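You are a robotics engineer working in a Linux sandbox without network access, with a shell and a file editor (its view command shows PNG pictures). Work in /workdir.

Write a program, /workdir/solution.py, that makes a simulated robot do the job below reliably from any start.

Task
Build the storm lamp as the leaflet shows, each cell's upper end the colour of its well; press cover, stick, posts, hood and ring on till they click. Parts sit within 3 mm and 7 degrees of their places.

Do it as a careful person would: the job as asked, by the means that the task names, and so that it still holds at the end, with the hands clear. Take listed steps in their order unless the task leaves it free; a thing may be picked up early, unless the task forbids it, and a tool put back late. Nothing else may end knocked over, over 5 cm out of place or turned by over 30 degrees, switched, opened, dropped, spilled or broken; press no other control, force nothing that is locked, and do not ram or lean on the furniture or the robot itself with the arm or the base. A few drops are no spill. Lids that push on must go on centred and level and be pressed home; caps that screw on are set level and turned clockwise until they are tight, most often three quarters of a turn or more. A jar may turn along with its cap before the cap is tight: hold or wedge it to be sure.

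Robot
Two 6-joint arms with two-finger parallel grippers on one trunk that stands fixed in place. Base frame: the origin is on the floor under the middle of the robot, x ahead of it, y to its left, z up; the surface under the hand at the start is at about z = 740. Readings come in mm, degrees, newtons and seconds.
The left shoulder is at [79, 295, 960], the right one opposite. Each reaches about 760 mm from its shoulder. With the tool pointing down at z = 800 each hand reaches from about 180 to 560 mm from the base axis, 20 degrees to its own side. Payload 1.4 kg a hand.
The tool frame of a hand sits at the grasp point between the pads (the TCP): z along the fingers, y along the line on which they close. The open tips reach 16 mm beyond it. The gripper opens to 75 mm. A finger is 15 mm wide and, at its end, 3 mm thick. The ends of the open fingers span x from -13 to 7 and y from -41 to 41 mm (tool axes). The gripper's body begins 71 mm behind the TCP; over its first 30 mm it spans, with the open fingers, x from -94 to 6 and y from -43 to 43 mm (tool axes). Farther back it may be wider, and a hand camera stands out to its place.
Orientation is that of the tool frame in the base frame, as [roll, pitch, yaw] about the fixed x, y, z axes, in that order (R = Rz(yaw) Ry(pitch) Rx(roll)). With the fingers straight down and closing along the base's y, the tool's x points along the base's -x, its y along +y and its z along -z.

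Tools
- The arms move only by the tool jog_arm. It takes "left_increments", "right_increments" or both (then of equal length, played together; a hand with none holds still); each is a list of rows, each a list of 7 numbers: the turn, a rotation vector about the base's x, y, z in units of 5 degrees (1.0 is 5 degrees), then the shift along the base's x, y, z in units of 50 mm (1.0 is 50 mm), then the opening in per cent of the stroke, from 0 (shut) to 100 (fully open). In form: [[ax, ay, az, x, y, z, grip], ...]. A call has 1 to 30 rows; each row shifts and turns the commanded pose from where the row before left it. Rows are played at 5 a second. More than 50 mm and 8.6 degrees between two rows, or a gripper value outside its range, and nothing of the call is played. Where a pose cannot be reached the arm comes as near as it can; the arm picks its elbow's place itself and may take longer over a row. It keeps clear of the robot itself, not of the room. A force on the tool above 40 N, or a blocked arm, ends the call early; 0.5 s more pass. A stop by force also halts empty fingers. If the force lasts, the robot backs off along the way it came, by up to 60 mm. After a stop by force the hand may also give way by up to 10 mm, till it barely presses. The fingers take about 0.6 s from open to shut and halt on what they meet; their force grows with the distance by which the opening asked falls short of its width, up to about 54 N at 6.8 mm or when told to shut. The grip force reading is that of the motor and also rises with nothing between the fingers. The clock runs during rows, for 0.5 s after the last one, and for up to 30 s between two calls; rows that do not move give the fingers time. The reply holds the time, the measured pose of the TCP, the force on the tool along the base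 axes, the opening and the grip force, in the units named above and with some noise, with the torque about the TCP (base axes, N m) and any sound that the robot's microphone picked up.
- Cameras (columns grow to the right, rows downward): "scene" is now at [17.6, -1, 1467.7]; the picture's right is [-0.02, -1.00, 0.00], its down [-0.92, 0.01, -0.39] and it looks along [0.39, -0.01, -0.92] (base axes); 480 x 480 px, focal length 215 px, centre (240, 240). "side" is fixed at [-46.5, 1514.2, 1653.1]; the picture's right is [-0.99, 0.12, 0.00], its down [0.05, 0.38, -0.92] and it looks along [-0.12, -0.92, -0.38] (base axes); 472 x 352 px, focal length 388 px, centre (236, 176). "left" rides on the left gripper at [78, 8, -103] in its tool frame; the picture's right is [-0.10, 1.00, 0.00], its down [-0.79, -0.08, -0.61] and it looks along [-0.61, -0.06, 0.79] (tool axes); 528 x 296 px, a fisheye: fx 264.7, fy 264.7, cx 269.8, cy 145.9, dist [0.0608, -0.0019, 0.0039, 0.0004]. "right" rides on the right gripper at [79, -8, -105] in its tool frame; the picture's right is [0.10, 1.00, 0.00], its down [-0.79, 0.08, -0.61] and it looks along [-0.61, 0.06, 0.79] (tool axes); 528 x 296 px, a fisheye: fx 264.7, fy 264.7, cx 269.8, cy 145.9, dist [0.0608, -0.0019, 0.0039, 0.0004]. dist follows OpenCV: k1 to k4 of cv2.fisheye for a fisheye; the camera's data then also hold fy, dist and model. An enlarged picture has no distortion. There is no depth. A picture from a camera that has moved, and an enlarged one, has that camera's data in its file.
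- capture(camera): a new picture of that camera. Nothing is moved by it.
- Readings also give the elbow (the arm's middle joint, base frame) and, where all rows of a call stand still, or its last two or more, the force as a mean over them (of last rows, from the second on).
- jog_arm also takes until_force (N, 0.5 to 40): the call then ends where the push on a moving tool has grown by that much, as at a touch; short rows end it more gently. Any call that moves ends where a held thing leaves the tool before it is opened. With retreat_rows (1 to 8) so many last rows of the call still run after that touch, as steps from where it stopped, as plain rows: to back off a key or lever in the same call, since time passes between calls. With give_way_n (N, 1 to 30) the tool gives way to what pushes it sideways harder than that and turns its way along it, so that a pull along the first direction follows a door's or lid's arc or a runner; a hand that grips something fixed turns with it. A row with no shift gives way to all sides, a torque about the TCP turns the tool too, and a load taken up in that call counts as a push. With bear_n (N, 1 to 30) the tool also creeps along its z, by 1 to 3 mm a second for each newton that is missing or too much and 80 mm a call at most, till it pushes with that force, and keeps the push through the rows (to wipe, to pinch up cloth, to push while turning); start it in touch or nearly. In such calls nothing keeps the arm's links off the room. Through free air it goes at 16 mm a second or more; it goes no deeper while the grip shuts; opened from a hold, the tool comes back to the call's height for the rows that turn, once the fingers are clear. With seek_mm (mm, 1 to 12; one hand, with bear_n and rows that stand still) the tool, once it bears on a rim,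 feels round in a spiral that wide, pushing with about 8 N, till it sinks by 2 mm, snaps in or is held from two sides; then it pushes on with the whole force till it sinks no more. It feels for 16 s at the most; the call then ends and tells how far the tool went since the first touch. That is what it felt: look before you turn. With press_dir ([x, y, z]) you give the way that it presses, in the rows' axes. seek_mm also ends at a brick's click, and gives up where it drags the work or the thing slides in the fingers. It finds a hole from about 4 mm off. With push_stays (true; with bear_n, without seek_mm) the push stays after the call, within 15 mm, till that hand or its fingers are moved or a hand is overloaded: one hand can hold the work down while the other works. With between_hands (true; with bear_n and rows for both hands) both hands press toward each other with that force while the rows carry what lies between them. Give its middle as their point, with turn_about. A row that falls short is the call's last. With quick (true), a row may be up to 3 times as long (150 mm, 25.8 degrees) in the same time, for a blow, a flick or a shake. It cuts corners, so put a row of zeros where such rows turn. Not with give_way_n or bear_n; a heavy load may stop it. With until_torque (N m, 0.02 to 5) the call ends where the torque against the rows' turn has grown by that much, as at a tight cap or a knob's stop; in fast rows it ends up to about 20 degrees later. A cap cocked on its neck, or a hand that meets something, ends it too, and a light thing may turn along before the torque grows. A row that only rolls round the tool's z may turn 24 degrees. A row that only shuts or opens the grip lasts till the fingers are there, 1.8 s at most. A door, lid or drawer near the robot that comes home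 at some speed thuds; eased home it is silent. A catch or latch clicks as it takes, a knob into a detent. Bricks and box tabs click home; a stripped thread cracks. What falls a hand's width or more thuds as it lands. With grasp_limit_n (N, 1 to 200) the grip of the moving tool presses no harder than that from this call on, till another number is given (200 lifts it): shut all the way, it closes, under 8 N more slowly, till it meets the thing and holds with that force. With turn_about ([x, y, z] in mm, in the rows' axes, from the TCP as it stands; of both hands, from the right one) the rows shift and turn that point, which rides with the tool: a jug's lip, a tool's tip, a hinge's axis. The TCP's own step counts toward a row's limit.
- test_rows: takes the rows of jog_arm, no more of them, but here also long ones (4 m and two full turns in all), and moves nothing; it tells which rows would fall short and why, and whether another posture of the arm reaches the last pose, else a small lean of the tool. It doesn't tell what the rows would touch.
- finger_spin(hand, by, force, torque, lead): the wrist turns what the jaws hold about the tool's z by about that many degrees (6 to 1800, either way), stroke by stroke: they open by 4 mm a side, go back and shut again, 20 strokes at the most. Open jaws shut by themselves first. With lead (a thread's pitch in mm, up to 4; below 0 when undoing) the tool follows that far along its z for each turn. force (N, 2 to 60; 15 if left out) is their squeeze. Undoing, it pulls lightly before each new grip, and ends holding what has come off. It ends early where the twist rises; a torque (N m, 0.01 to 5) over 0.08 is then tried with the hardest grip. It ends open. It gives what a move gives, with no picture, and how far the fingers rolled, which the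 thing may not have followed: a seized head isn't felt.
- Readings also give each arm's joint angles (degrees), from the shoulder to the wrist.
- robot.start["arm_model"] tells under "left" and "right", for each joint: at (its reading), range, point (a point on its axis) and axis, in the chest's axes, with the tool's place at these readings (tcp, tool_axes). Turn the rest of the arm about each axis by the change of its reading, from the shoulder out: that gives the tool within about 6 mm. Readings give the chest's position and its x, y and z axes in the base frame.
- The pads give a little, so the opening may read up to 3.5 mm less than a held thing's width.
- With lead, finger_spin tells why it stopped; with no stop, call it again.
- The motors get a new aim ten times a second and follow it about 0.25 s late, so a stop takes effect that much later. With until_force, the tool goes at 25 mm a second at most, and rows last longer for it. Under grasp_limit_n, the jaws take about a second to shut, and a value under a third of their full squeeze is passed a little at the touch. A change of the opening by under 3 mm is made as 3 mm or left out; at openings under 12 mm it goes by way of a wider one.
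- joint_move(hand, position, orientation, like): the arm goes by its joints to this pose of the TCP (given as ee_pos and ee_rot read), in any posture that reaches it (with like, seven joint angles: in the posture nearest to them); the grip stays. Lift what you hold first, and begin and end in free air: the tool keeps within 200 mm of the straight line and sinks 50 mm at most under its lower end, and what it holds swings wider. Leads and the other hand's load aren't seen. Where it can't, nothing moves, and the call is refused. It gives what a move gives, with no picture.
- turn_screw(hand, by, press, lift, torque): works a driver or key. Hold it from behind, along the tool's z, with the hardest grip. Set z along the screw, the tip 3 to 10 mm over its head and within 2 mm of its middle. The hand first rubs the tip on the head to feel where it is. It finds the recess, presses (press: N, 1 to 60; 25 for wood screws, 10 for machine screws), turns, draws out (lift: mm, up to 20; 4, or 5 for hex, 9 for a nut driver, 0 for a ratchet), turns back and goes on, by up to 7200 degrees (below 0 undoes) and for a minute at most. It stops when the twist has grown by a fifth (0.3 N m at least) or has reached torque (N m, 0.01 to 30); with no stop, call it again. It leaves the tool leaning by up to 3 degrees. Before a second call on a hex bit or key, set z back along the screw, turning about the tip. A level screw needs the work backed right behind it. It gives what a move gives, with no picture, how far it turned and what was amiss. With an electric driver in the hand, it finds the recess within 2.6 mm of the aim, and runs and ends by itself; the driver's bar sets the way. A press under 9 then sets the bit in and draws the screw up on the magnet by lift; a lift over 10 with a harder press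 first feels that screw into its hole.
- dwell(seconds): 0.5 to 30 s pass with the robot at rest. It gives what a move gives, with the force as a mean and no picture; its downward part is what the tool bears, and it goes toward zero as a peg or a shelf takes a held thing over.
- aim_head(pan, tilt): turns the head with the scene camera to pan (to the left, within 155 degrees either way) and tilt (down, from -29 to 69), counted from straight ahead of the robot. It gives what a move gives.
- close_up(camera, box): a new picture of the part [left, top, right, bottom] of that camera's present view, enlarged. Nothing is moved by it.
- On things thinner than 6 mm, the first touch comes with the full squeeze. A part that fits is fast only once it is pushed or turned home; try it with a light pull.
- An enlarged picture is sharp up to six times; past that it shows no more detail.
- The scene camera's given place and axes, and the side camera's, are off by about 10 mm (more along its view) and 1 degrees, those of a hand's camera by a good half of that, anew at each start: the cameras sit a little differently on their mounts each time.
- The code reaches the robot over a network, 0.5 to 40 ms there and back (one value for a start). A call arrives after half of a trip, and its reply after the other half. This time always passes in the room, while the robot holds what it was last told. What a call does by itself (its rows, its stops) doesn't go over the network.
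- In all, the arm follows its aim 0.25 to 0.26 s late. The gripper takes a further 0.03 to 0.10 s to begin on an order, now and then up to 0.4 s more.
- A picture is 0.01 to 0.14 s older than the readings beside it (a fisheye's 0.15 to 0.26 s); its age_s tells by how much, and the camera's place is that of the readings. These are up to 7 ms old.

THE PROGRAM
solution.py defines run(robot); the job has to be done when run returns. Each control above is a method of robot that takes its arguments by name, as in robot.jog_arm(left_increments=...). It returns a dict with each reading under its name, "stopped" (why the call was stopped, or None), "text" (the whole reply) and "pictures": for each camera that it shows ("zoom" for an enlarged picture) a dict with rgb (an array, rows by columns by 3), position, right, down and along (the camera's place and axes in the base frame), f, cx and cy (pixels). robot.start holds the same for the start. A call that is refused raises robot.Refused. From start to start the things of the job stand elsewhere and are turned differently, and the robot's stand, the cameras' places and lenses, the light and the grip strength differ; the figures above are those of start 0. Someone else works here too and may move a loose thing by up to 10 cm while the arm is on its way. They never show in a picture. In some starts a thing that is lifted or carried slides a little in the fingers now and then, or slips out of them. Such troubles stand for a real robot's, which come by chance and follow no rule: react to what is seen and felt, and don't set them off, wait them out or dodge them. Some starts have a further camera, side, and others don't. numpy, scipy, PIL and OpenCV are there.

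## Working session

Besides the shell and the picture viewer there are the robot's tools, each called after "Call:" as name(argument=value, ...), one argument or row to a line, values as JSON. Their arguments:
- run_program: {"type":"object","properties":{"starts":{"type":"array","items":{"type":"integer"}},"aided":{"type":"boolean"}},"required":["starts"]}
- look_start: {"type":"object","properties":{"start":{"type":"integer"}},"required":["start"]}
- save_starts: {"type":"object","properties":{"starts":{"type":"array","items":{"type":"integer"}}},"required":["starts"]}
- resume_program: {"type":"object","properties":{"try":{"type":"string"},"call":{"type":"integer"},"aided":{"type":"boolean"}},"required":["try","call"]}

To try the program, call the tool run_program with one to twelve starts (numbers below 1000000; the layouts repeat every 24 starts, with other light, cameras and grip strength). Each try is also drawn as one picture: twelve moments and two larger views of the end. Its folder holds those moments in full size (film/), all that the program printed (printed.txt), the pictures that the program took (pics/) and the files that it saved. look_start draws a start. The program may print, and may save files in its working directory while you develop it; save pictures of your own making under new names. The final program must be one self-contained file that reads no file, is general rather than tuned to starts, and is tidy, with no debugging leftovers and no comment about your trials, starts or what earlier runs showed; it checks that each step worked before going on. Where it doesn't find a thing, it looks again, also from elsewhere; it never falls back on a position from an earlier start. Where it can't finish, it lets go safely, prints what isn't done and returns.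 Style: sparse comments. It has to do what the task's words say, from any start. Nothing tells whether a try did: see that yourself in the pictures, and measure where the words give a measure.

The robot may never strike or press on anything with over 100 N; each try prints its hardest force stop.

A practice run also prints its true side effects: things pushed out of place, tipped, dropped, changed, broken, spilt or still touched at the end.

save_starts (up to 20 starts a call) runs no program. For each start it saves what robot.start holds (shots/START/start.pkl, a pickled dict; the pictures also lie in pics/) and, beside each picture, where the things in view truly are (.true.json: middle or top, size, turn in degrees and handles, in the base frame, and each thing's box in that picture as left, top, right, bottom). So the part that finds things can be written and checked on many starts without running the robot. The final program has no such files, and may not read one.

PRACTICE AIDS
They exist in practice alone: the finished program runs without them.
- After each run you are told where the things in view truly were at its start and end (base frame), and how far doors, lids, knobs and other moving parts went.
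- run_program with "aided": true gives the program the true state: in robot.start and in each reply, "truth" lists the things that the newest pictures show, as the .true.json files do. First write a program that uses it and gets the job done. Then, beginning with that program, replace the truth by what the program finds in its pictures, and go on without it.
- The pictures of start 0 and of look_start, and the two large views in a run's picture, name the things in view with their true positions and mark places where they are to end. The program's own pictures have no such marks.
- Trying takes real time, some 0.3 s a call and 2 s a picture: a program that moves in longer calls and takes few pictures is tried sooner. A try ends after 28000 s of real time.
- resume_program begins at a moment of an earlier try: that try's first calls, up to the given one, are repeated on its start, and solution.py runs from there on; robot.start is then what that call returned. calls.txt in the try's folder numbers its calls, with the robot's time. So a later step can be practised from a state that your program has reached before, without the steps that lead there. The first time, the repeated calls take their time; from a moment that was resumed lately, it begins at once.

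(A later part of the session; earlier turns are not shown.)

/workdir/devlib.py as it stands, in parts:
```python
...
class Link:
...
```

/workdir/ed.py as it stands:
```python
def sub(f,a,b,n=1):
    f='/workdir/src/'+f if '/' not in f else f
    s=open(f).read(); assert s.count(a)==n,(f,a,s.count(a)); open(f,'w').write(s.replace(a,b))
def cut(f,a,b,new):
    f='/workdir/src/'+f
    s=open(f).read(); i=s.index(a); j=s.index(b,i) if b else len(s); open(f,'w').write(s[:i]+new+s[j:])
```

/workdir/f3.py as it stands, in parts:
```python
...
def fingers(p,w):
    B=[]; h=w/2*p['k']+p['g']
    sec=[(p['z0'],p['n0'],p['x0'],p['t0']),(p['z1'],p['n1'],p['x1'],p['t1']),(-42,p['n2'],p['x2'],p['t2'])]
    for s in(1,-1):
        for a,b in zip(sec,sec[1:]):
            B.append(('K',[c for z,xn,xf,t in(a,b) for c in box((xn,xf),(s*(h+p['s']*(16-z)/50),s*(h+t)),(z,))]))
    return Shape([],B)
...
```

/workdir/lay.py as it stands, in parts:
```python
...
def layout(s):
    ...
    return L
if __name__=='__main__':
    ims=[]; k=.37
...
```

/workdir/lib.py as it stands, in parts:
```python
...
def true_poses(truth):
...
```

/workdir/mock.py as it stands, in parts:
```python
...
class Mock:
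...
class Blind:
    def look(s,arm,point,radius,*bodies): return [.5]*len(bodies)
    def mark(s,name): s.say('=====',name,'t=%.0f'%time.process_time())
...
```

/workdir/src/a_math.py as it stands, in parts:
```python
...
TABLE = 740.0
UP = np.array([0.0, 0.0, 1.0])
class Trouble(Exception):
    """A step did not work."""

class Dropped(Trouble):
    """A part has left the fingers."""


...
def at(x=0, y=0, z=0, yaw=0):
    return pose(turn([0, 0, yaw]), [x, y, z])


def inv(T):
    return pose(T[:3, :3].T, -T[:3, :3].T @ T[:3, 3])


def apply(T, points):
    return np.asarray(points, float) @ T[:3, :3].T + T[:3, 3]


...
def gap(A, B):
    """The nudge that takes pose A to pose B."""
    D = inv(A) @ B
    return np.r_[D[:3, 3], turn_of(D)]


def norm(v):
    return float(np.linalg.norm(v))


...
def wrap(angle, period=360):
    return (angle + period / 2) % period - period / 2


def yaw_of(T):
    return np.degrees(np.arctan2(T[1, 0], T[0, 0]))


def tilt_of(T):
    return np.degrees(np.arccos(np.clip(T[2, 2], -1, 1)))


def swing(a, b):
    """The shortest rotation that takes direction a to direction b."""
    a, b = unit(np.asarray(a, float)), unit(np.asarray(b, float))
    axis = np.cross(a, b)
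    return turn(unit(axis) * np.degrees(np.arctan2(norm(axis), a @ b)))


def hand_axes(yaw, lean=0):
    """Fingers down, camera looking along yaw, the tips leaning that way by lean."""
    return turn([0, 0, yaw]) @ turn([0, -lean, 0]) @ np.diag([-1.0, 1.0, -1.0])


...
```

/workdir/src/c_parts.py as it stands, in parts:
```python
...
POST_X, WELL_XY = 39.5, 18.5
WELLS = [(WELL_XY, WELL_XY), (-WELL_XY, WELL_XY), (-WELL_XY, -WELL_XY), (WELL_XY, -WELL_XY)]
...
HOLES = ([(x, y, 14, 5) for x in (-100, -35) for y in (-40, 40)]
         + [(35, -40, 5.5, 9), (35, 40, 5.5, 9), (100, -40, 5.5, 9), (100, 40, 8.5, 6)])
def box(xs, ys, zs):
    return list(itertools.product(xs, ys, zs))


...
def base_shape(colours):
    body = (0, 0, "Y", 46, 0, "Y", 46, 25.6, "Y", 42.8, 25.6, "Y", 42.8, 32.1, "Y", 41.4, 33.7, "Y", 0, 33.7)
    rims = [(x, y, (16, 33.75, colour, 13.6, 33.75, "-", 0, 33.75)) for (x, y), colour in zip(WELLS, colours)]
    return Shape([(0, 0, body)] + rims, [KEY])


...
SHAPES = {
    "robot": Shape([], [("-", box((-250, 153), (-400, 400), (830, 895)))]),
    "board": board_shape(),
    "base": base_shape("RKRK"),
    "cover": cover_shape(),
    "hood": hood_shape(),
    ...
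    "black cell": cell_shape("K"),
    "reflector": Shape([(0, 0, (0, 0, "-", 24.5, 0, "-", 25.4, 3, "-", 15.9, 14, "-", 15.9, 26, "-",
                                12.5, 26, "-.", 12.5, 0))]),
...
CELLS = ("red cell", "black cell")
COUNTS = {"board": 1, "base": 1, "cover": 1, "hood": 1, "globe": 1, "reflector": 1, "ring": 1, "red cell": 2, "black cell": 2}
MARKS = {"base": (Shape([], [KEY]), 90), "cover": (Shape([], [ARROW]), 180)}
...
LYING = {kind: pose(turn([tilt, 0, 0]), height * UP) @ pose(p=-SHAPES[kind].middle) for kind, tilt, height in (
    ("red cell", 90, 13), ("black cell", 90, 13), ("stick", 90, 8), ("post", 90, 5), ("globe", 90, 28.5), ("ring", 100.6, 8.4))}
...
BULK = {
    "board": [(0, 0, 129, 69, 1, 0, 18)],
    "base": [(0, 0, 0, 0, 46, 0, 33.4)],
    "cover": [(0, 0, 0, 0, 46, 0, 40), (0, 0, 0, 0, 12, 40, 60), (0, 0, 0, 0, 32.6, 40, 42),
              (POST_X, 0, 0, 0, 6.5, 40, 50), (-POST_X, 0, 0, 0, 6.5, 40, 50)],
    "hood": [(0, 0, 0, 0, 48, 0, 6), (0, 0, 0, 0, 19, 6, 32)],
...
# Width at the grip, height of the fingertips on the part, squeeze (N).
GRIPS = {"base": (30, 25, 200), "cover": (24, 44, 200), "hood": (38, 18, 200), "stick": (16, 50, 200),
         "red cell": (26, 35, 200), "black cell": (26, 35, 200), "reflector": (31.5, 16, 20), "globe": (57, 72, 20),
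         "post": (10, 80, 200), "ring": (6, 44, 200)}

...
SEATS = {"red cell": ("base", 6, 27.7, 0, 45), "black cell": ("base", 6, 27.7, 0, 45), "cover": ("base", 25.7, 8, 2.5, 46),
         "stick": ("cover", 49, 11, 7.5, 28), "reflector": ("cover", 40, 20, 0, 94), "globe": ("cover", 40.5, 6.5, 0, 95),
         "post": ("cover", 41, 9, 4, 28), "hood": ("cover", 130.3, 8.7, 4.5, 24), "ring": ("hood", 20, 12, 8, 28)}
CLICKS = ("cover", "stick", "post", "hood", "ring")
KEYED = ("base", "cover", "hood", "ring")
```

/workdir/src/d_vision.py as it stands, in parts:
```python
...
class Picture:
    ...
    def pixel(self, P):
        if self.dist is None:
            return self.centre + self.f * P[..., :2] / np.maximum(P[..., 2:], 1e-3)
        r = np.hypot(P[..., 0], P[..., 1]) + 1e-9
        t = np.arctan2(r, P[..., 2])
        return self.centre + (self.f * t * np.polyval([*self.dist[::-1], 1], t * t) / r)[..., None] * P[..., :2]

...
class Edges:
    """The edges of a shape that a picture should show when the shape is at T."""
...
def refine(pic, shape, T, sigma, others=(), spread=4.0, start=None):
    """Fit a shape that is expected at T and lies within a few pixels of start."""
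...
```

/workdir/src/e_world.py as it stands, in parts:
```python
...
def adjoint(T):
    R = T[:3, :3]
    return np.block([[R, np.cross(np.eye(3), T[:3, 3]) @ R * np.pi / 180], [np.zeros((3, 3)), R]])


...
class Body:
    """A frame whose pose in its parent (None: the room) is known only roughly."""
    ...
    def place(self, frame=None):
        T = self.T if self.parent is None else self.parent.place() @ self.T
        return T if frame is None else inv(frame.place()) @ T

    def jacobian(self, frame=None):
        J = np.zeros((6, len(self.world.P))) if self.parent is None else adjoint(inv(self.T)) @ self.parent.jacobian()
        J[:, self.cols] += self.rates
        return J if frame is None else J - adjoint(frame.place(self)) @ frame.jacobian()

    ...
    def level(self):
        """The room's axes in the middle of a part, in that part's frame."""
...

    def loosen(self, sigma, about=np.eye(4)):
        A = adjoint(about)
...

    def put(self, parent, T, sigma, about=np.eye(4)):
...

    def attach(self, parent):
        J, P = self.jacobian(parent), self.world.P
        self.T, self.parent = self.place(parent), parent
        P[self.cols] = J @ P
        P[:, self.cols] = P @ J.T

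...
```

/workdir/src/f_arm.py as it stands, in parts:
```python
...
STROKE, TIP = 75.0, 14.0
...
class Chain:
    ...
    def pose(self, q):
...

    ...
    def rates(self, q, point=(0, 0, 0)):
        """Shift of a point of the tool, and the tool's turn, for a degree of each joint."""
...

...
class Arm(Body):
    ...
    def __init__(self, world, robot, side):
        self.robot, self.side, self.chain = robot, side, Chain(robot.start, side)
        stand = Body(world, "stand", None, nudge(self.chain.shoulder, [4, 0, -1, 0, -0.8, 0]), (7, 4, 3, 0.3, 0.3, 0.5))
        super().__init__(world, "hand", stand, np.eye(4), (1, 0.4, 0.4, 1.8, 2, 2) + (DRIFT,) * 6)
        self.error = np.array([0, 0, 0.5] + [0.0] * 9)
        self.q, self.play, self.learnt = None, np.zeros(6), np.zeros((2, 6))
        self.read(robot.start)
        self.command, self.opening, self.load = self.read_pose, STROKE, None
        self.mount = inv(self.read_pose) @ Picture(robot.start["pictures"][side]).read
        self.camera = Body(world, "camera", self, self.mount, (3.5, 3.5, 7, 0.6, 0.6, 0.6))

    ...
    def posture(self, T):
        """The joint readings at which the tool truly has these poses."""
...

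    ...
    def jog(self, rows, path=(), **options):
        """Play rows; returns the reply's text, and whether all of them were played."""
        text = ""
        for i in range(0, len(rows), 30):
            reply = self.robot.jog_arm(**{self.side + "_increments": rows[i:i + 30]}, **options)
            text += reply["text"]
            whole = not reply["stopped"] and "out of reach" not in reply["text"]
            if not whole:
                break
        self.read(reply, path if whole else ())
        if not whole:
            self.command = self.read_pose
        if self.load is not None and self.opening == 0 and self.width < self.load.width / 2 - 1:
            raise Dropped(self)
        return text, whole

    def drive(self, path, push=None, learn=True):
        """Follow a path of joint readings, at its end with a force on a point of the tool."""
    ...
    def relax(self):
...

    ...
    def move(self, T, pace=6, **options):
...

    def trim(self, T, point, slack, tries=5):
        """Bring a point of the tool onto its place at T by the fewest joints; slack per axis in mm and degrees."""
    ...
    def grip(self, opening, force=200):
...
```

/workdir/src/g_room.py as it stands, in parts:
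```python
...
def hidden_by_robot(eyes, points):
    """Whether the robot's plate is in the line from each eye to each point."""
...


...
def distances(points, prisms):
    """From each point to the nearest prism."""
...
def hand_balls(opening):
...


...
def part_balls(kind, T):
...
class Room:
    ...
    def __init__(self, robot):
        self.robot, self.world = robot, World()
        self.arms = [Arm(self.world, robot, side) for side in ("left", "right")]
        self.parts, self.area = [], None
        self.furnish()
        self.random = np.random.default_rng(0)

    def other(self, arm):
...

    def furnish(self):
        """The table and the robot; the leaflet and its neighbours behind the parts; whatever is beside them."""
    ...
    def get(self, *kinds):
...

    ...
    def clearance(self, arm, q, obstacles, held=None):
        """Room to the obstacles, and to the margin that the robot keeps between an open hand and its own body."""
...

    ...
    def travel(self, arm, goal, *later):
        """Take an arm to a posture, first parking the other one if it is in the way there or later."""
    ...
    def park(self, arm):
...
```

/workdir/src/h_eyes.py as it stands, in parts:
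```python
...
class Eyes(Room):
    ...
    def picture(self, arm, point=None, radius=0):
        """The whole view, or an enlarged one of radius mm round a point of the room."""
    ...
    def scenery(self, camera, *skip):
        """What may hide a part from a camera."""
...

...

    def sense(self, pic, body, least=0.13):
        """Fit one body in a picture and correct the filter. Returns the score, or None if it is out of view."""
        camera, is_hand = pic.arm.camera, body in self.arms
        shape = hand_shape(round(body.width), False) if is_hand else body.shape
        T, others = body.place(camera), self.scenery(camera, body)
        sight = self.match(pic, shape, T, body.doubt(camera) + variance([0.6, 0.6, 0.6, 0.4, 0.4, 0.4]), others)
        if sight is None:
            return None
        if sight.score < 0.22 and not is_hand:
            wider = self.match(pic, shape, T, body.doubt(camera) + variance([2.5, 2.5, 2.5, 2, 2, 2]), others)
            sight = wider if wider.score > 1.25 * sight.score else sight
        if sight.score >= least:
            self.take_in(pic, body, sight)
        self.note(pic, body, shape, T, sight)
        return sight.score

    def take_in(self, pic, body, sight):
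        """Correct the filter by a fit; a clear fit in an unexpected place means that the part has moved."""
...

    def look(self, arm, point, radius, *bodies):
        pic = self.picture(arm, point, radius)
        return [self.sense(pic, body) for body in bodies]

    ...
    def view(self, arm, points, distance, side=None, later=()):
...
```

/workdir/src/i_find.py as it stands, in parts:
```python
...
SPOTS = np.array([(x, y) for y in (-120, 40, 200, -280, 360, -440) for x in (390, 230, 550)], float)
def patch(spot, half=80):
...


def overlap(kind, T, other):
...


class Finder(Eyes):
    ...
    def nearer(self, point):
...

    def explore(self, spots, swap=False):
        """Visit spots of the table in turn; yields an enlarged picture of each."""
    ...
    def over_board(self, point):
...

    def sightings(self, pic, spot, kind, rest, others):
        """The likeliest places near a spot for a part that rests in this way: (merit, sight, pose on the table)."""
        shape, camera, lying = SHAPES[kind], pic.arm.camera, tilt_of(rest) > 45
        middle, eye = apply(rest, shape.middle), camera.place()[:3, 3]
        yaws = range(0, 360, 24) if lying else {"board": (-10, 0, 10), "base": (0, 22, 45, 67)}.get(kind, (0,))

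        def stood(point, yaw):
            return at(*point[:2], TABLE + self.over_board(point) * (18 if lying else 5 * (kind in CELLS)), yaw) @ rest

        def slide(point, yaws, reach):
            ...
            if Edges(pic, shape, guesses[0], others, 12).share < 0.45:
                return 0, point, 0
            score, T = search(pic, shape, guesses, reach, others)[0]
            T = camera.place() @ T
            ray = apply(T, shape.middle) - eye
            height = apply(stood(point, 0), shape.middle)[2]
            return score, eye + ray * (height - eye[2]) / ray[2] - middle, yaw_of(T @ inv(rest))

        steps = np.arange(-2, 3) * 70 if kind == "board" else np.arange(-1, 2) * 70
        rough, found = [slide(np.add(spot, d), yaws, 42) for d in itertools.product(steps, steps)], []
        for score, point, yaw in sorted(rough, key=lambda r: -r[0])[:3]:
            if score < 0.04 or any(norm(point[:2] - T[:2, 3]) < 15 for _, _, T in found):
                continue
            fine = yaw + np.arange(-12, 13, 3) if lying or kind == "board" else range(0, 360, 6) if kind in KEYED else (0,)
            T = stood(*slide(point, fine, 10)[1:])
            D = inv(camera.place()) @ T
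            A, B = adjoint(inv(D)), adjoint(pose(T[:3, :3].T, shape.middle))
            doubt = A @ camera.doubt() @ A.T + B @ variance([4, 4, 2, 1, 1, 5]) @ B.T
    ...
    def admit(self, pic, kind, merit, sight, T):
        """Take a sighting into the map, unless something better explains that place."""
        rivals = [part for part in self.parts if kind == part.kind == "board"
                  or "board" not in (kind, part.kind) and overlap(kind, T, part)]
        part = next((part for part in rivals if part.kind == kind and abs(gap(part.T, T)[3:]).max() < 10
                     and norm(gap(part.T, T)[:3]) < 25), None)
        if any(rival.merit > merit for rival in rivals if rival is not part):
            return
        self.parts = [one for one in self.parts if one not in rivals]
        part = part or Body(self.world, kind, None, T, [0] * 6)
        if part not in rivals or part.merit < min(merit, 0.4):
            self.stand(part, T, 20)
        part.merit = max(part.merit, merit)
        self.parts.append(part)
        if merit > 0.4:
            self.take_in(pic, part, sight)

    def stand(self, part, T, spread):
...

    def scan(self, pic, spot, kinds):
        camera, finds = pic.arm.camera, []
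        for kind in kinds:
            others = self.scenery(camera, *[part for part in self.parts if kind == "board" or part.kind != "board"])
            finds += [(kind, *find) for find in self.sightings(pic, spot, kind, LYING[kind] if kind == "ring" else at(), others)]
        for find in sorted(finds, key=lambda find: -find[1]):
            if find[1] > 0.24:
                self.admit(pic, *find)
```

```bash
cd /workdir; python - <<'E'
from ed import *
sub('i_find.py','''and norm(gap(part.T, T)[:3]) < 25), None)''','''and norm(gap(part.T, T)[:3]) < 42), None)''')
sub('i_find.py','''        rivals = [part for part in self.parts if kind == part.kind == "board"
                  or "board" not in (kind, part.kind) and overlap(kind, T, part)]''','''        rivals = [part for part in self.parts if "board" not in (kind, part.kind) and overlap(kind, T, part)
                  or kind == part.kind and norm(gap(part.T, T)[:3]) < (1000 if kind == "board" else 42)]''')
sub('i_find.py','def sightings(self, pic, spot, kind, rest, others):','def sightings(self, pic, spot, kind, rest, others, span=1):')
sub('i_find.py','''        steps = np.arange(-2, 3) * 70 if kind == "board" else np.arange(-1, 2) * 70
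''','''        steps = np.arange(-span, span + 1) * 70
''')
sub('i_find.py','''            return at(*point[:2], TABLE + self.over_board(point) * (18 if lying else 5 * (kind in CELLS)), yaw) @ rest
''','''            height = self.over_board(point) * (18 if lying else {"board": 0, "post": 9}.get(kind, 5))
            return at(*point[:2], TABLE + height, yaw) @ rest
''')
cut('i_find.py','    def scan(',None,'''    def scan(self, pic, spot, kinds):
        finds = []
        for kind in kinds:
            others = self.scenery(pic.arm.camera, *[part for part in self.parts if kind == "board" or part.kind != "board"])
            rest = LYING[kind] if kind == "ring" else at()
            finds += [(kind, *find) for find in self.sightings(pic, spot, kind, rest, others, 1 + (kind == "board"))]
        for find in sorted(finds, key=lambda find: -find[1]):
            if find[1] > 0.24:
                self.admit(pic, *find)

    def missing(self):
        return [kind for kind, count in COUNTS.items() if len(self.get(kind)) < count]

    def survey(self):
        """Find all the parts, and look again from elsewhere for those that are missing."""
        for arm in self.arms:
            arm.grip(40)
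            self.look(arm, apply(arm.place(), -10 * UP), 65, arm)
        sure = []
        for attempt, shift in enumerate(((0, 0), (-50, 70), (60, -70), (0, 0))):
            for spot, pic in self.explore(SPOTS + shift, attempt % 2):
                self.scan(pic, spot, self.missing() if attempt else COUNTS)
                if attempt and not self.missing():
                    break
            self.say("survey", [(part.kind, round(part.merit, 2)) for part in self.parts])
            for kind, count in COUNTS.items():
                for rank, part in enumerate(sorted(self.get(kind), key=lambda part: -part.merit)):
                    doubtful = part.merit < 0.3 or kind in ("base", "cover", "ring")
                    if part not in sure and (sum(one.kind == kind for one in sure) == count
                                             or doubtful and not self.inspect(part)):
                        self.parts.remove(part)
                    elif part not in sure:
                        sure.append(part)
            if not self.missing():
                return self.chart()
        raise Trouble("not found: " + ", ".join(self.missing()))

    def chart(self):
        """Add what stands in the board, and bound the work area."""
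        board, = self.get("board")
        self.root, = self.get("base")
        self.area = np.vstack([part_balls(part.kind, part.T)[:, :2] for part in self.parts if part is not board]
                              + [apply(board.T, box((-125, 125), (-65, 65), (0,)))[:, :2]])
        for kind, (x, y, _, z) in zip(("post", "post", "stick"), (HOLES[4], HOLES[5], HOLES[7])):
            self.parts.append(Body(self.world, kind, board, at(x, y, z), [0.5, 0.5, 0.5, 1, 1, 1]))
            self.parts[-1].attach(None)
        self.furnish()

    def close_looks(self, points, size):
        """Yields enlarged pictures of some points of the room, each from another side."""
        middle = np.mean(points, axis=0)
        for attempt in range(4):
            arm = self.nearer(middle)
            arm = self.other(arm) if attempt % 2 and abs(middle[1]) < 200 else arm
            if abs(middle[1]) < 200 and abs(self.other(arm).place()[1, 3]) < 250:
                self.park(self.other(arm))
            if self.view(arm, points, 200 + size, self.random.normal(size=3) if attempt > 1 else None):
                yield self.picture(arm, middle, size + 40)

    def inspect(self, part):
        """Make sure of a loose part from close by, and of which way round it is."""
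        shape, T = part.shape, part.place()
        middle = apply(T, shape.middle)
        rest = LYING[part.kind] if tilt_of(T) > 45 else at()
        for pic in self.close_looks(patch(middle, shape.size), shape.size):
            finds = self.sightings(pic, middle[:2], part.kind, rest, self.scenery(pic.arm.camera, part), 0)
            self.say("inspect", part.kind, [round(find[0], 2) for find in finds])
            if finds and finds[0][0] > 0.27:
                part.merit, sight, T = finds[0]
                self.stand(part, T, 10)
                self.take_in(pic, part, sight)
                if part.kind not in MARKS or self.read_marks(pic, part):
                    return True
        return False

    def read_marks(self, pic, part):
        """Turn the base or the cover to where its key or arrow shows, and read the wells' colours."""
        camera, (mark, period) = pic.arm.camera, MARKS[part.kind]
        others, scores = self.scenery(camera, part), {}
        for yaw in range(0, 360, period):
            T = part.place(camera) @ at(yaw=yaw)
            sight = refine(pic, mark, T, [0.3] * 5 + [1], others + [(part.shape, T)], 2)
            scores[yaw] = sight.score
        second, best = sorted(scores, key=scores.get)[-2:]
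        self.say("marks", part.kind, {k: round(v, 2) for k, v in scores.items()})
        if scores[best] < max(0.25, scores[second] + 0.15):
            return False
        part.attach(None, at(yaw=best))
        if part.kind == "base":
            around = np.radians(np.arange(0, 360, 10))
            rim = np.c_[14.5 * np.cos(around), 14.5 * np.sin(around), 33.7 + 0 * around]
            pixels = [pic.pixel(apply(part.place(camera) @ at(x, y), rim)).clip(0, pic.limit).astype(int) for x, y in WELLS]
            red = np.array([pic.kinds[u[:, 1], u[:, 0], STUFF["R"]].mean() for u in pixels])
            self.say("wells", red * 10)
            if np.diff(np.sort(red))[1] < 0.12:
                return False
            self.wells = ["R" if value > np.median(red) else "K" for value in red]
            part.shape = base_shape(self.wells)
        return True

    def find(self, part):
        """Look for a part that has moved or fallen, from where it last was outwards."""
        kind, last = part.kind, apply(part.place(), part.shape.middle)[:2]
        rests = [at()] * (kind != "ring") + [LYING[kind]] * (kind in LYING) if kind in LYING else [at()]
        low, high = self.area.min(0) - 110, self.area.max(0) + 110
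        self.parts.remove(part)
        try:
            for attempt, shift in enumerate(((0, 0), (-50, 70))):
                spots = sorted([s for s in SPOTS + shift if (s > low).all() and (s < high).all()], key=lambda s: norm(s - last))
                for spot, pic in self.explore([last] + spots, attempt):
                    others = self.scenery(pic.arm.camera)
                    finds = [find for rest in rests for find in self.sightings(pic, spot, kind, rest, others)
                             if not any(overlap(kind, find[2], one) for one in self.parts if one.kind != "board")]
                    merit, sight, T = max(finds, key=lambda find: find[0], default=(0, None, None))
                    self.say("find", kind, spot, merit)
                    if merit > 0.26:
                        self.stand(part, T, 10)
                        if self.inspect(part):
                            return
            raise Trouble("the %s is lost" % kind)
        finally:
            self.parts.append(part)
''')
sub('i_find.py','''        rests = [at()] * (kind != "ring") + [LYING[kind]] * (kind in LYING) if kind in LYING else [at()]
''','''        rests = [rest for rest in (at(), LYING.get(kind))[kind == "ring":] if rest is not None]
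''')
sub('i_find.py','for rank, part in enumerate(sorted(self.get(kind), key=lambda part: -part.merit)):','for part in sorted(self.get(kind), key=lambda part: -part.merit):')
sub('e_world.py','''    def attach(self, parent):
        J, P = self.jacobian(parent), self.world.P
        self.T, self.parent = self.place(parent), parent
''','''    def attach(self, parent, change=np.eye(4)):
        J, P = adjoint(inv(change)) @ self.jacobian(parent), self.world.P
        self.T, self.parent = self.place(parent) @ change, parent
''')
sub('c_parts.py','"ring": (6, 44, 200)','"ring": (46, 35, 200)')
sub('c_parts.py','''GRIPS = {"base": (30, 25, 200), "cover"''','''GRIPS = {"cover"''')
sub('f_arm.py','''        self.command, self.opening, self.load = self.read_pose, STROKE, None
''','''        self.command, self.opening, self.load, self.snaps = self.read_pose, STROKE, None, 0
''')
sub('f_arm.py','''        if not whole:
            self.command = self.read_pose
        if self.load is not None and self.opening == 0 and self.width < self.load.width / 2 - 1:
            raise Dropped(self)
''','''        self.snaps += "snap" in text
        if not whole:
            self.command = self.read_pose
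        if self.load is not None and self.opening == 0 and self.width < GRIPS[self.load.kind][0] / 2 - 1:
            part, self.load = self.load, None
            part.attach(None)
            raise Astray(part)
''')
sub('a_math.py','''class Dropped(Trouble):
    """A part has left the fingers."""
''','''class Astray(Trouble):
    """A part is not where it should be."""

    def __init__(self, part):
        super().__init__("the %s is not where it should be" % part.kind)
        self.part = part
''')
E
cat > src/j_job.py <<'E'


# ---------------------------------------------------------------- handling

PAD = np.array([0.5, 0, 10])
TIPS = np.array([[7, 0, TIP], [-4.7, 0, TIP]])
LEANS = (10, 0, 20, -10, 30, -20, 40, -30, 50)
YAWS = np.arange(0, 360, 15)


def lifted(T, height):
    return at(z=height) @ T


def top_of(kind):
    return max(piece[-1] for piece in BULK[kind])


def grasp(kind, yaw, lean):
    """The tool's pose in the frame of a part that it holds."""
    R = hand_axes(yaw, lean)
    return pose(R, (GRIPS[kind][1] + ((PAD - TIPS) @ R[2]).max()) * UP - R @ PAD)


def grasps(kind, T):
    """Ways to take a part that stands or lies at T, in groups: how unusual the lean is, and the poses."""
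    if tilt_of(T) < 45:
        return [(((lean - 8) / 20) ** 2, [grasp(kind, yaw, lean) for yaw in YAWS]) for lean in LEANS]
    yaw = np.degrees(np.arctan2(-T[2, 1], -T[2, 0]))
    floor = (apply(T, SHAPES[kind].middle) - apply(LYING[kind], SHAPES[kind].middle))[2]
    tools = [T @ grasp(kind, yaw + back, sign * lean) for back, sign in ((0, 1), (180, -1))
             for lean in (56, 63, 70, 78, 90, 102, 114)]
    return [(0, [inv(T) @ lifted(tool, max(0, floor + 1.5 - apply(tool, TIPS)[:, 2].min()))]) for tool in tools]


def rise_of(kind, T):
    """How far over its grasp the open hand is clear of a part."""
    return top_of(kind) - GRIPS[kind][1] + 25 if tilt_of(T) < 45 else GRIPS[kind][0] * (kind != "ring") / 2 + 35


def in_fingers(part):
    return inv(part.T) @ pose(p=PAD)


class Hands(Finder):
    """Taking loose parts and setting them down."""

    def costs(self, arm, poses, rise, opening, obstacles, pressed=False):
        """How awkward each pose is, with the straight way up from it; infinite where it cannot be had."""
        poses = np.array(poses)
        q = arm.posture(np.stack([lifted(poses, h) for h in (0, rise / 2, rise)], 1))
        slack = arm.chain.slack(q).min(1)
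        cost, ok = np.full(len(poses), np.inf), slack > 4
        if ok.any():
            q, poses = q[ok], poses[ok]
            room = self.clearance(arm, q, obstacles, hand_balls(opening)).min(1)
            cost[ok] = (np.maximum(0, 16 - slack[ok]) / 6) ** 2 + (np.maximum(0, 7 - room) / 3) ** 2 + (q[:, 0, 5] / 80) ** 2
            cost[ok] += np.where(room < 0, np.inf, 0)
            cost[ok] += 8 * hidden_by_robot((poses @ arm.mount)[:, :3, 3], poses[:, :3, 3] - 20 * UP)
            if pressed:
                cost[ok] += [min(6, (norm(np.degrees(arm.chain.rates(one[0])[2, 3:])) / 50) ** 2) for one in q]
        return cost + self.random.exponential(self.whim, len(cost))

    def plan(self, part, T, targets, high, pressed=False):
        """The best way to take a part from T to one of the targets: cost, arm, grasp, which target."""
        kind, best, obstacles = part.kind, (np.inf, None, None, None), self.obstacles(part)
        width = GRIPS[kind][0]
        for arm, (unusual, group) in itertools.product(self.arms, grasps(kind, T)):
            take = unusual + self.costs(arm, T @ np.array(group), rise_of(kind, T), min(STROKE, width + 22), obstacles)
            usable = np.flatnonzero(take < best[0]) if kind in KEYED else [take.argmin()] * int(take.min() < best[0])
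            pairs = list(itertools.product(usable, range(len(targets))))
            if pairs:
                total = take[[i for i, _ in pairs]] + self.costs(arm, [targets[j] @ group[i] for i, j in pairs], high,
                                                                 width + 6, obstacles, pressed)
                if total.min() < best[0]:
                    i, j = pairs[total.argmin()]
                    best = total.min(), arm, group[i], j
        return best

    def sites(self, part, count):
        """Poses of a part, as it rests now, on free places among those where the parts were laid out."""
        T, radius = part.place(), part.shape.size if tilt_of(part.place()) > 45 else part.shape.radius
        rest = at(*-apply(T, part.shape.middle)[:2]) @ T
        rest[2, 3] = (LYING[part.kind][2, 3] if tilt_of(T) > 45 else 0) + TABLE
        points = self.random.uniform(self.area.min(0), self.area.max(0), (3000, 2))
        sides = ConvexHull(self.area).equations
        room = distances(np.c_[points, np.full(len(points), TABLE + 15)], self.obstacles(part)[1:])
        room = np.minimum(room, 30 - (points @ sides[:, :2].T + sides[:, 2]).max(1)) - radius
        points = points[room > min(35, np.sort(room)[-60])]
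        return [at(*point, 0, self.random.uniform(0, 360)) @ rest for point in points[:count]]

    def pick(self, arm, part, G):
        kind = part.kind
        width, _, squeeze = GRIPS[kind]
        rise = rise_of(kind, part.place())
        arm.opening = min(STROKE, width + 22)
        self.travel(arm, arm.posture(lifted(part.place() @ G, rise)), arm.posture(part.place() @ G))
        self.check_neighbours(arm, part)
        for height in (rise, rise - 20, 0):
            if height < rise:
                arm.move(lifted(part.place() @ G, height))
            part.loosen([1, 1, 0, 0, 0, 1], part.level())
            if not self.sees(arm, part, 18):
                raise Astray(part)
            arm.trim(lifted(part.place() @ G, height), PAD, [1.5, 1.5, 4 if height else 1.2, 1.5, 1.5, 3], 3)
        part.origin = part.place()
        arm.grip(0, squeeze)
        self.say("width", arm.width)
        if not width - 5 < arm.width < width + 3:
            raise Astray(part)
        T = part.place(arm)
        pad = apply(inv(T), PAD)[2] * UP
        R = swing(T[:3, 2], T[:3, 2] * [1, 0, 1]) @ T[:3, :3]
        T = pose(R, apply(T, pad) * [1, 0, 1] - R @ pad)
        part.put(arm, T, [1, 0.5, 1, 1, 2, 2], inv(T) @ pose(p=PAD))
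        arm.load = part
        arm.move(lifted(arm.place(), 30 if part.parent is None else 36), 4)
        self.check_hold(arm)

    def sees(self, arm, part, margin):
        score, = self.look(arm, apply(part.place(), part.shape.middle), part.shape.size + margin, part)
        return score is not None and score > 0.15

    def check_neighbours(self, arm, part):
        """Someone may have moved a thing into the hand's way."""
        pic = self.picture(arm)
        for one in self.parts:
            if one is not part and one.parent is None and one.kind not in ("board", "post", "stick"):
                edges = Edges(pic, one.shape, one.place(arm.camera), self.scenery(arm.camera, one))
                if norm(one.T[:3, 3] - part.place()[:3, 3]) < 230 and edges.share > 0.6:
                    if (self.sense(pic, one, 0.3) or 0) < 0.18 and not self.sees(arm, one, 30):
                        raise Astray(one)

    def check_hold(self, arm):
        """See how the part sits in the fingers, where it may have slid."""
        part = arm.load
        for spread in (1, 4):
            part.loosen(spread * np.array([1, 0.2, 1.5, 0.5, 3, 2]), in_fingers(part))
            score, = self.look(arm, apply(part.place(), part.shape.middle), part.shape.size + 10 * spread, part, least=0.22)
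            if score is not None and score > 0.22:
                return
        raise Trouble("the %s sits badly in the fingers" % part.kind)

    def release(self, arm, parent):
        part, arm.load = arm.load, None
        part.attach(parent)
        part.loosen([0.7, 0.7, 1, 1, 1, 1])
        arm.grip(GRIPS[part.kind][0] + 10)
        self.back_off(arm, rise_of(part.kind, part.place()) - 5)

    def back_off(self, arm, height):
        for share in (1, 0.6, 0.3):
            try:
                return arm.move(lifted(arm.place(), share * height), 4)
            except Trouble:
                pass

    def set_down(self, arm, T):
        part = arm.load

        def aim(height):
            return lifted(T, height) @ inv(part.T)

        self.travel(arm, arm.posture(aim(36)), arm.posture(aim(0)))
        self.check_hold(arm)
        arm.move(aim(18), 4)
        arm.trim(aim(18), part.T[:3, 3], [0.8, 0.8, 3, 1, 1, 3], 3)
        arm.move(aim(-2), 3, learn=False)
        self.release(arm, None)
        self.stand(part, T, 3)
        if not self.sees(arm, part, 25):
            raise Astray(part)
E
cat > src/k_lamp.py <<'E'


# ---------------------------------------------------------------- the lamp

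class Builder(Hands):
    """Putting the parts in and pressing them home."""

    def host(self, part):
        return self.get(SEATS[part.kind][0])[0]

    def lamp(self):
        """The lamp's root, then what is built onto it and is not shut in."""
        built = [self.root]
        for part in built:
            built += [one for one in self.parts if one.parent is part and one.kind != "base"]
        return built

    def seat(self, part):
        return self.host(part).place() @ part.seat

    def off(self, part):
        return gap(self.seat(part), part.place())

    def watch(self, arm, part):
        """See a part and the lamp together, from the working hand and from the other one."""
        host, lamp, seen = self.host(part), [one for one in self.lamp() if one is not part], np.zeros(2)
        self.root.loosen([0.3, 0.3, 0.05, 0.05, 0.05, 0.3])
        if part is arm.load:
            part.loosen([0.3, 0.15, 0.3, 0.2, 0.5, 0.3], in_fingers(part))
        for eye in [arm] + self.helpers:
            ends = np.array([apply(part.place(), part.shape.middle), apply(host.place(), top_of(host.kind) * 0.7 * UP)])
            scores = [score or 0 for score in self.look(eye, ends.mean(0), 55 + norm(ends[0] - ends[1]) / 2, *lamp, part)]
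            seen = np.maximum(seen, [max(scores[:-1]), scores[-1]])
        self.say("  off", self.off(part), arm.force)
        return seen > 0.18

    def aim(self, arm, height, x=0, y=0):
        """The tool's pose that holds its part this high over the seat."""
        return self.seat(arm.load) @ at(x, y, height) @ inv(arm.load.T)

    def line_up(self, arm, height, rough=1, aside=(0, 0)):
        part = arm.load
        slack = rough * np.array([0.6, 0.6, 1.6, 0.9, 0.9, 0.8 if part.kind in ("cover", "hood") else 2])
        for _ in range(4):
            lamp_seen, part_seen = self.watch(arm, part)
            if not lamp_seen:
                raise Astray(self.root)
            if not part_seen:
                self.check_hold(arm)
            if arm.trim(self.aim(arm, height, *aside), part.T[:3, 3], slack) == 0 or rough > 1:
                break

    def touched(self, arm, part):
        """Look again after a contact that may have shifted the lamp or the part; its height over the seat."""
        self.root.loosen([0.7, 0.7, 0, 0, 0, 0.7])
        part.loosen([0.5, 0.1, 1, 0.3, 1, 0.3], in_fingers(part) if part is arm.load else at())
        self.watch(arm, part)
        return self.off(part)[2]

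    def sink(self, arm, height):
        """Lower the part to a height, and work it to and fro where it sticks."""
        part = arm.load
        arm.move(self.aim(arm, height - 1), 2, learn=False)
        if self.touched(arm, part) < height + 1.8:
            return True
        self.say("stuck at", height)
        turns = np.radians(np.arange(0, 721, 60))
        path = [self.aim(arm, height - 1, r * np.cos(a), r * np.sin(a)) for a, r in zip(turns, 1.5 * np.sin(turns / 4))]
        arm.drive(arm.posture(np.array(path)), push=(-3 * UP, part.T[:3, 3]))
        arm.relax()
        return self.touched(arm, part) < height + 1.8

    def press(self, arm, part, G, point, most):
        """Press down, harder and harder, till it snaps or the tool at G on the part has sunk past the seat."""
        snaps = arm.snaps
        for force in range(6, most + 1, 6):
            height = gap(self.seat(part), arm.place() @ inv(G))[2]
            if arm.snaps > snaps or height < -5:
                break
            here = arm.posture(self.seat(part) @ at(z=height - 1) @ G)
            text = arm.drive([here] * 3, push=(-force * UP, point))
            self.say("press", force, gap(self.seat(part), arm.place() @ inv(G)), arm.force, text)
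        arm.relax()

    def call_helper(self, arm, part, later):
        """Have the other hand's camera look at the seat from the side."""
        host, mouth = self.host(part), SEATS[part.kind][2]
        marks = [apply(self.seat(part), [0, 0, mouth + z]) for z in (0, 20, 40)]
        marks += [apply(host.place(), [x, y, top_of(host.kind) * 0.7]) for x, y in WELLS * np.array(1.7)]
        if part.kind == "hood":
            marks += [apply(self.seat(part), [x, 0, -10]) for x in (-POST_X, POST_X)]
        across = self.seat(part)[:3, 3] - arm.camera.place()[:3, 3]
        self.helpers = [self.other(arm)] * self.view(self.other(arm), marks, 200, across, [arm.posture(later)])

    def put_in(self, arm):
        part, kind = arm.load, arm.load.kind
        mouth, rest, high = SEATS[kind][2:]
        self.travel(arm, arm.posture(self.aim(arm, high)), arm.posture(self.aim(arm, 0)))
        self.check_hold(arm)
        self.call_helper(arm, part, self.aim(arm, 0))
        self.root.loosen([1, 1, 0, 0, 0, 1])
        self.line_up(arm, high, 2)
        if high - mouth > 60:
            arm.move(self.aim(arm, mouth + 32), 4)
            self.line_up(arm, mouth + 32, 1.5)
        snaps = arm.snaps
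        for aside in (0, 0), (0, 0), (1, 0), (-1, 0), (0, 1), (0, -1):
            arm.move(self.aim(arm, mouth + 4), 4)
            self.line_up(arm, mouth + 4, aside=aside)
            if all(self.sink(arm, h) for h in np.linspace(max(rest, mouth - 7), rest, int((mouth - rest) / 9) + 1)):
                break
        else:
            raise Trouble("the %s does not go in" % kind)
        if kind in CLICKS and (arm.snaps == snaps or self.off(part)[2] > 1.5):
            self.press(arm, part, inv(part.T), part.T[:3, 3], 36)
            self.touched(arm, part)
        part.clicked = arm.snaps > snaps
        self.release(arm, self.host(part))

    def push_home(self, part):
        """Press on the top of a part with the fingertips."""
        kind, options = part.kind, []
        opening = 15 if kind in ("cover", "hood") else 3
        for arm, lean in itertools.product(self.arms, LEANS):
            axes = [hand_axes(yaw, lean) for yaw in ((0, 180) if kind == "ring" else YAWS)]
            tip = TIPS.mean(0) + [np.clip(lean / 2, -4, 4), 0, 0]
            group = [pose(R, (top_of(kind) + 1) * UP - R @ tip) for R in axes]
            cost = self.costs(arm, self.seat(part) @ np.array(group), 35, opening, self.obstacles(part), True)
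            options.append((cost.min() + (lean / 15) ** 2, arm, group[cost.argmin()], tip))
        cost, arm, G, tip = min(options, key=lambda option: option[0])
        if cost == np.inf:
            raise Trouble("the top of the %s is out of reach" % kind)
        arm.opening = opening
        self.travel(arm, arm.posture(lifted(part.place() @ G, 25)), arm.posture(part.place() @ G))
        self.call_helper(arm, part, part.place() @ G)
        for height in (25, 5):
            arm.move(lifted(part.place() @ G, height), 4)
            if not self.watch(arm, part).all():
                raise Astray(part)
            arm.trim(lifted(part.place() @ G, height), tip, [0.7, 0.7, 2, 2, 2, 3], 3)
        snaps = arm.snaps
        arm.move(lifted(part.place() @ G, -2), 2, learn=False)
        self.press(arm, part, G, tip, 42 if kind in CLICKS else 12)
        part.clicked = arm.snaps > snaps or part.pushed
        part.pushed = True
        self.back_off(arm, 25)
        return arm

    def is_home(self, arm, part):
        """Whether a part that has been let go sits in its seat; raises where it is not even near."""
        self.root.loosen([1, 1, 0, 0, 0, 1])
        part.loosen([0.3, 0.3, 3, 1, 1, 1])
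        if not self.watch(arm, part).all():
            part.loosen([2, 2, 6, 4, 4, 4])
            points = [apply(self.seat(part), [0, 0, z]) for z in (SEATS[part.kind][2], top_of(part.kind))]
            if not any(min(self.sense(pic, one) or 0 for one in (self.host(part), part)) > 0.18
                       for pic in self.close_looks(points, 60)):
                raise Astray(part)
        off = self.off(part)
        self.say("left at", off, part.clicked)
        if norm(off[:2]) > 3 or norm(off[3:5]) > 6 or part.kind in KEYED and abs(off[5]) > 5:
            part.attach(None)
            return False
        return off[2] < 2.2 and (part.clicked or part.kind not in CLICKS)

    def choose(self, part, T, seats):
        targets = [self.host(part).place() @ seat for seat in seats]
        return self.plan(part, T, targets, SEATS[part.kind][4], part.kind in CLICKS)

    def relay(self, part, seats, direct):
        """Set a part down elsewhere if it goes in more easily from there."""
        if part.kind in ("post", "stick") and tilt_of(part.place()) < 45:
            return False
        sites = self.sites(part, 60 if tilt_of(part.place()) > 45 else 20)
        ways = sorted(((self.choose(part, site, seats)[0], site) for site in sites), key=lambda way: way[0])
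        best = direct - 8, None
        for second, site in ways[:15]:
            targets = [site] if part.kind in KEYED or tilt_of(site) > 45 else [site @ at(yaw=yaw) for yaw in YAWS]
            first, arm, G, which = self.plan(part, part.place(), targets, 36) if second < best[0] else (np.inf,) * 4
            if first / 2 + second < best[0]:
                best = first / 2 + second, (arm, G, targets[which])
        self.say("relay", part.kind, direct, best[0], best[1] and best[1][2][:3, 3])
        if best[1]:
            arm, G, site = best[1]
            self.pick(arm, part, G)
            self.set_down(arm, site)
        return best[1] is not None

    def bring(self, part, seats):
        if part.kind not in KEYED:
            seats = [seat @ at(yaw=yaw) for seat in seats for yaw in YAWS]
        cost, arm, G, which = self.choose(part, part.place(), seats)
        if cost > 18 and self.relay(part, seats, cost):
            cost, arm, G, which = self.choose(part, part.place(), seats)
        self.say("plan", part.kind, cost, arm and arm.side, arm and np.degrees(np.arccos(-G[2, 2])))
        if arm is None:
            raise Trouble("the %s cannot be brought to its place" % part.kind)
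        part.seat, part.clicked, part.pushed = seats[which], False, False
        self.pick(arm, part, G)
        self.put_in(arm)
        return arm

    def find_lamp(self):
        """Look for the lamp by its topmost broad part, and move all of it there."""
        top = [part for part in self.lamp() if part.kind in ("base", "cover", "hood")][-1]
        if len(self.lamp()) == 1 and top.kind == "base":
            return self.find(top)
        T, lamp = top.place(), self.lamp() + self.get("base")
        for spot, pic in self.explore([T[:2, 3] + d for d in ((0, 0), (60, 60), (-60, -60), (60, -60), (-60, 60))]):
            others = self.scenery(pic.arm.camera, *lamp)
            for merit, _, S in self.sightings(pic, spot, top.kind, at(z=T[2, 3] - TABLE), others):
                if merit > 0.24:
                    spin = wrap(yaw_of(S) - yaw_of(T), 180)
                    self.stand(self.root, at(*S[:2, 3], 0, spin) @ at(*-T[:2, 3]) @ self.root.place(), 6)
                    if (self.sense(pic, top) or 0) > 0.24:
                        return
        raise Trouble("the lamp is lost")

    def recover(self, trouble):
        """Free the hands, then find what has gone astray."""
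        astray = [trouble.part] if isinstance(trouble, Astray) else []
        for arm in self.arms:
            if arm.load is None and arm.opening == 0:
                arm.grip(arm.width + 20)
            try:
                if arm.place()[2, 3] < TABLE + 260:
                    self.back_off(arm, 45)
                if arm.load is not None:
                    self.put_back(arm)
            except Astray as more:
                astray.append(more.part)
                self.back_off(arm, 45)
        for part in dict.fromkeys(astray):
            self.find_lamp() if part is self.root else self.find(part)

    def put_back(self, arm):
        """Set the held part down where it came from, or on any free place."""
        part = arm.load
        for T in [part.origin] + self.sites(part, 10):
            try:
                return self.set_down(arm, T)
            except Astray:
                raise
            except Trouble as trouble:
                self.say("put back:", str(trouble))

    def fit(self, part, *seats):
        """Bring a part to one of its seats and make sure that it is home."""
        trouble = None
        for attempt in range(8):
            self.whim = 0.01 + 0.7 * attempt
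            try:
                if trouble:
                    trouble, last = None, trouble
                    self.recover(last)
                held = next((arm for arm in self.arms if arm.load is part), None)
                if held:
                    self.put_in(held)
                arm = held or (self.bring(part, seats) if part.parent is None else self.push_home(part))
                if self.is_home(arm, part):
                    return
            except Trouble as new:
                self.say("TROUBLE", str(new))
                trouble = new
        raise Trouble("the %s is not fitted (%s)" % (part.kind, trouble or "it does not go home"))

    def steps(self):
        """The leaflet's order: each part with the seats that it may take."""
        cells = {kind: self.get(kind) for kind in CELLS}
        wells = sorted(zip(WELLS, self.wells), key=lambda well: well[1] == "R")
        steps = [(cells[CELLS[colour == "K"]].pop(), [(x, y, 0)]) for (x, y), colour in wells]
        steps += [(self.get(kind)[0], [(0, 0, 0)]) for kind in ("cover", "stick", "reflector", "globe")]
        steps += [(post, [(x, 0, 0)]) for post, x in zip(self.get("post"), (POST_X, -POST_X))]
        steps += [(self.get(kind)[0], [(0, 0, 0), (0, 0, 180)]) for kind in ("hood", "ring")]
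        return [(part, [at(x, y, SEATS[part.kind][1], yaw) for x, y, yaw in seats]) for part, seats in steps]

    def build(self):
        if self.todo is None:
            self.survey()
            self.todo = self.steps()
        while self.todo:
            part, seats = self.todo[0]
            self.mark("s%d" % (12 - len(self.todo)))
            self.fit(part, *seats)
            if part.kind == "cover":
                part.attach(None)
                self.root.attach(part)
                self.root = part
            self.todo.pop(0)
        self.mark("s12")
        for arm in self.arms:
            self.park(arm)
E
python - <<'E'
from ed import *
sub('h_eyes.py','''    def look(self, arm, point, radius, *bodies):
        pic = self.picture(arm, point, radius)
        return [self.sense(pic, body) for body in bodies]''','''    def look(self, arm, point, radius, *bodies, least=0.15):
        pic = self.picture(arm, point, radius)
        return [self.sense(pic, body, least) for body in bodies]''')
sub('h_eyes.py','def sense(self, pic, body, least=0.13)','def sense(self, pic, body, least=0.15)')
sub('g_room.py','''        self.parts, self.area = [], None
''','''        self.parts, self.area, self.todo, self.whim = [], None, None, 0.01
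''')
sub('j_job.py','30 if part.parent is None else 36','36')
sub('mock.py' if 0 else '/workdir/mock.py','def look(s,arm,point,radius,*bodies):','def picture(s,*a): pass\n    def check_neighbours(s,*a): pass\n    def look(s,arm,point,radius,*bodies,least=0):')
E
cat > t4.py <<'E'
from mock import *
from lay import layout
class M(Blind,Dev,Builder):
    def say(s,*w):
        if w[0]=='plan': s.out.append('|%s %.0f%s%.0f'%(w[1][:3],w[2],(w[3] or '-')[0],w[4] or 0))
        if w[0]=='NO VIEW': s.out.append('NV')
        if w[0]=='relay': s.out.append('|RELAY %.0f>%.0f%s'%(w[2],w[3],'' if w[4] is not None else ' none'))
        if w[0]=='TROUBLE': s.out.append('['+w[1][:28]+']')
    def survey(s):
        for n,T,t in true_poses(layout(s.st)):
            if n=='board': T=T@at(yaw=90)
            if n=='ring': T=at(*t['centre'][:2],TABLE,t['yaw'])@LYING['ring']
            if n not in('post','stick'): s.parts.append(Body(s.world,n,None,T,[3,3,.2,.1,.1,3]))
        s.wells='RKRK'; s.chart()
    def fit(s,part,*seats):
        try: super().fit(part,*seats)
        except Trouble as e:
            for a in s.arms: a.load=None
            part.put(s.host(part),seats[0],[.3]*6)
    def recover(s,t):
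        s.n=getattr(s,'n',0)+1
        if s.n>2: raise Trouble('x')
        super().recover(t)
if __name__=='__main__':
  for st in map(int,sys.argv[1:]):
    t=time.time(); j=M(Link(Mock(st))); j.st=st; j.out=[]; j.build()
    print(st,j.root.place()[:2,3].round(),' '.join(j.out),'%.0fs'%(time.time()-t),flush=True)
E
export OMP_NUM_THREADS=1 OPENBLAS_NUM_THREADS=1; (timeout 570 python t4.py 0 2 4 6 8 10 12 14 16 18 20 22 &  timeout 570 python t4.py 1 3 5 7 9 11 13 15 17 19 21 23; wait) 2>&1 | cut -c1-330
```

```text
0 [273.   5.] |bla 0r10 |bla 1l10 |red 2l10 |red 0l10 |cov 6l10 |cov 2r10 |cov 1l10 |cov 2l10 |cov 2l0 |cov 2l10 |cov 3r0 |cov 3l0 |sti 7l20 |sti 0l10 |sti 1l10 |sti 0r10 |sti 1l10 |sti 1r10 |sti 0l10 |sti 1r10 |ref 1r10 |glo 6r30 |pos 1r20 |pos 6r10 |pos 5r10 |pos 5r10 |pos 7r10 |pos 6r20 |pos inf-0 [the post cannot be brought 
1 [303.  -6.] |bla 0r10 |bla 0r0 |red 0l10 |red 1r0 |cov 1r10 |cov 1r10 |cov 1r10 |cov 2r20 |sti 7r40 |sti 0r10 |sti 0l10 |sti 0l10 |sti 1l10 |sti 0l10 |sti 2r0 |RELAY inf>inf none |ref inf-0 [the reflector cannot be brou] |RELAY inf>inf none |ref inf-0 [the reflector cannot be brou] |RELAY inf>inf none |ref inf-0 [the reflector
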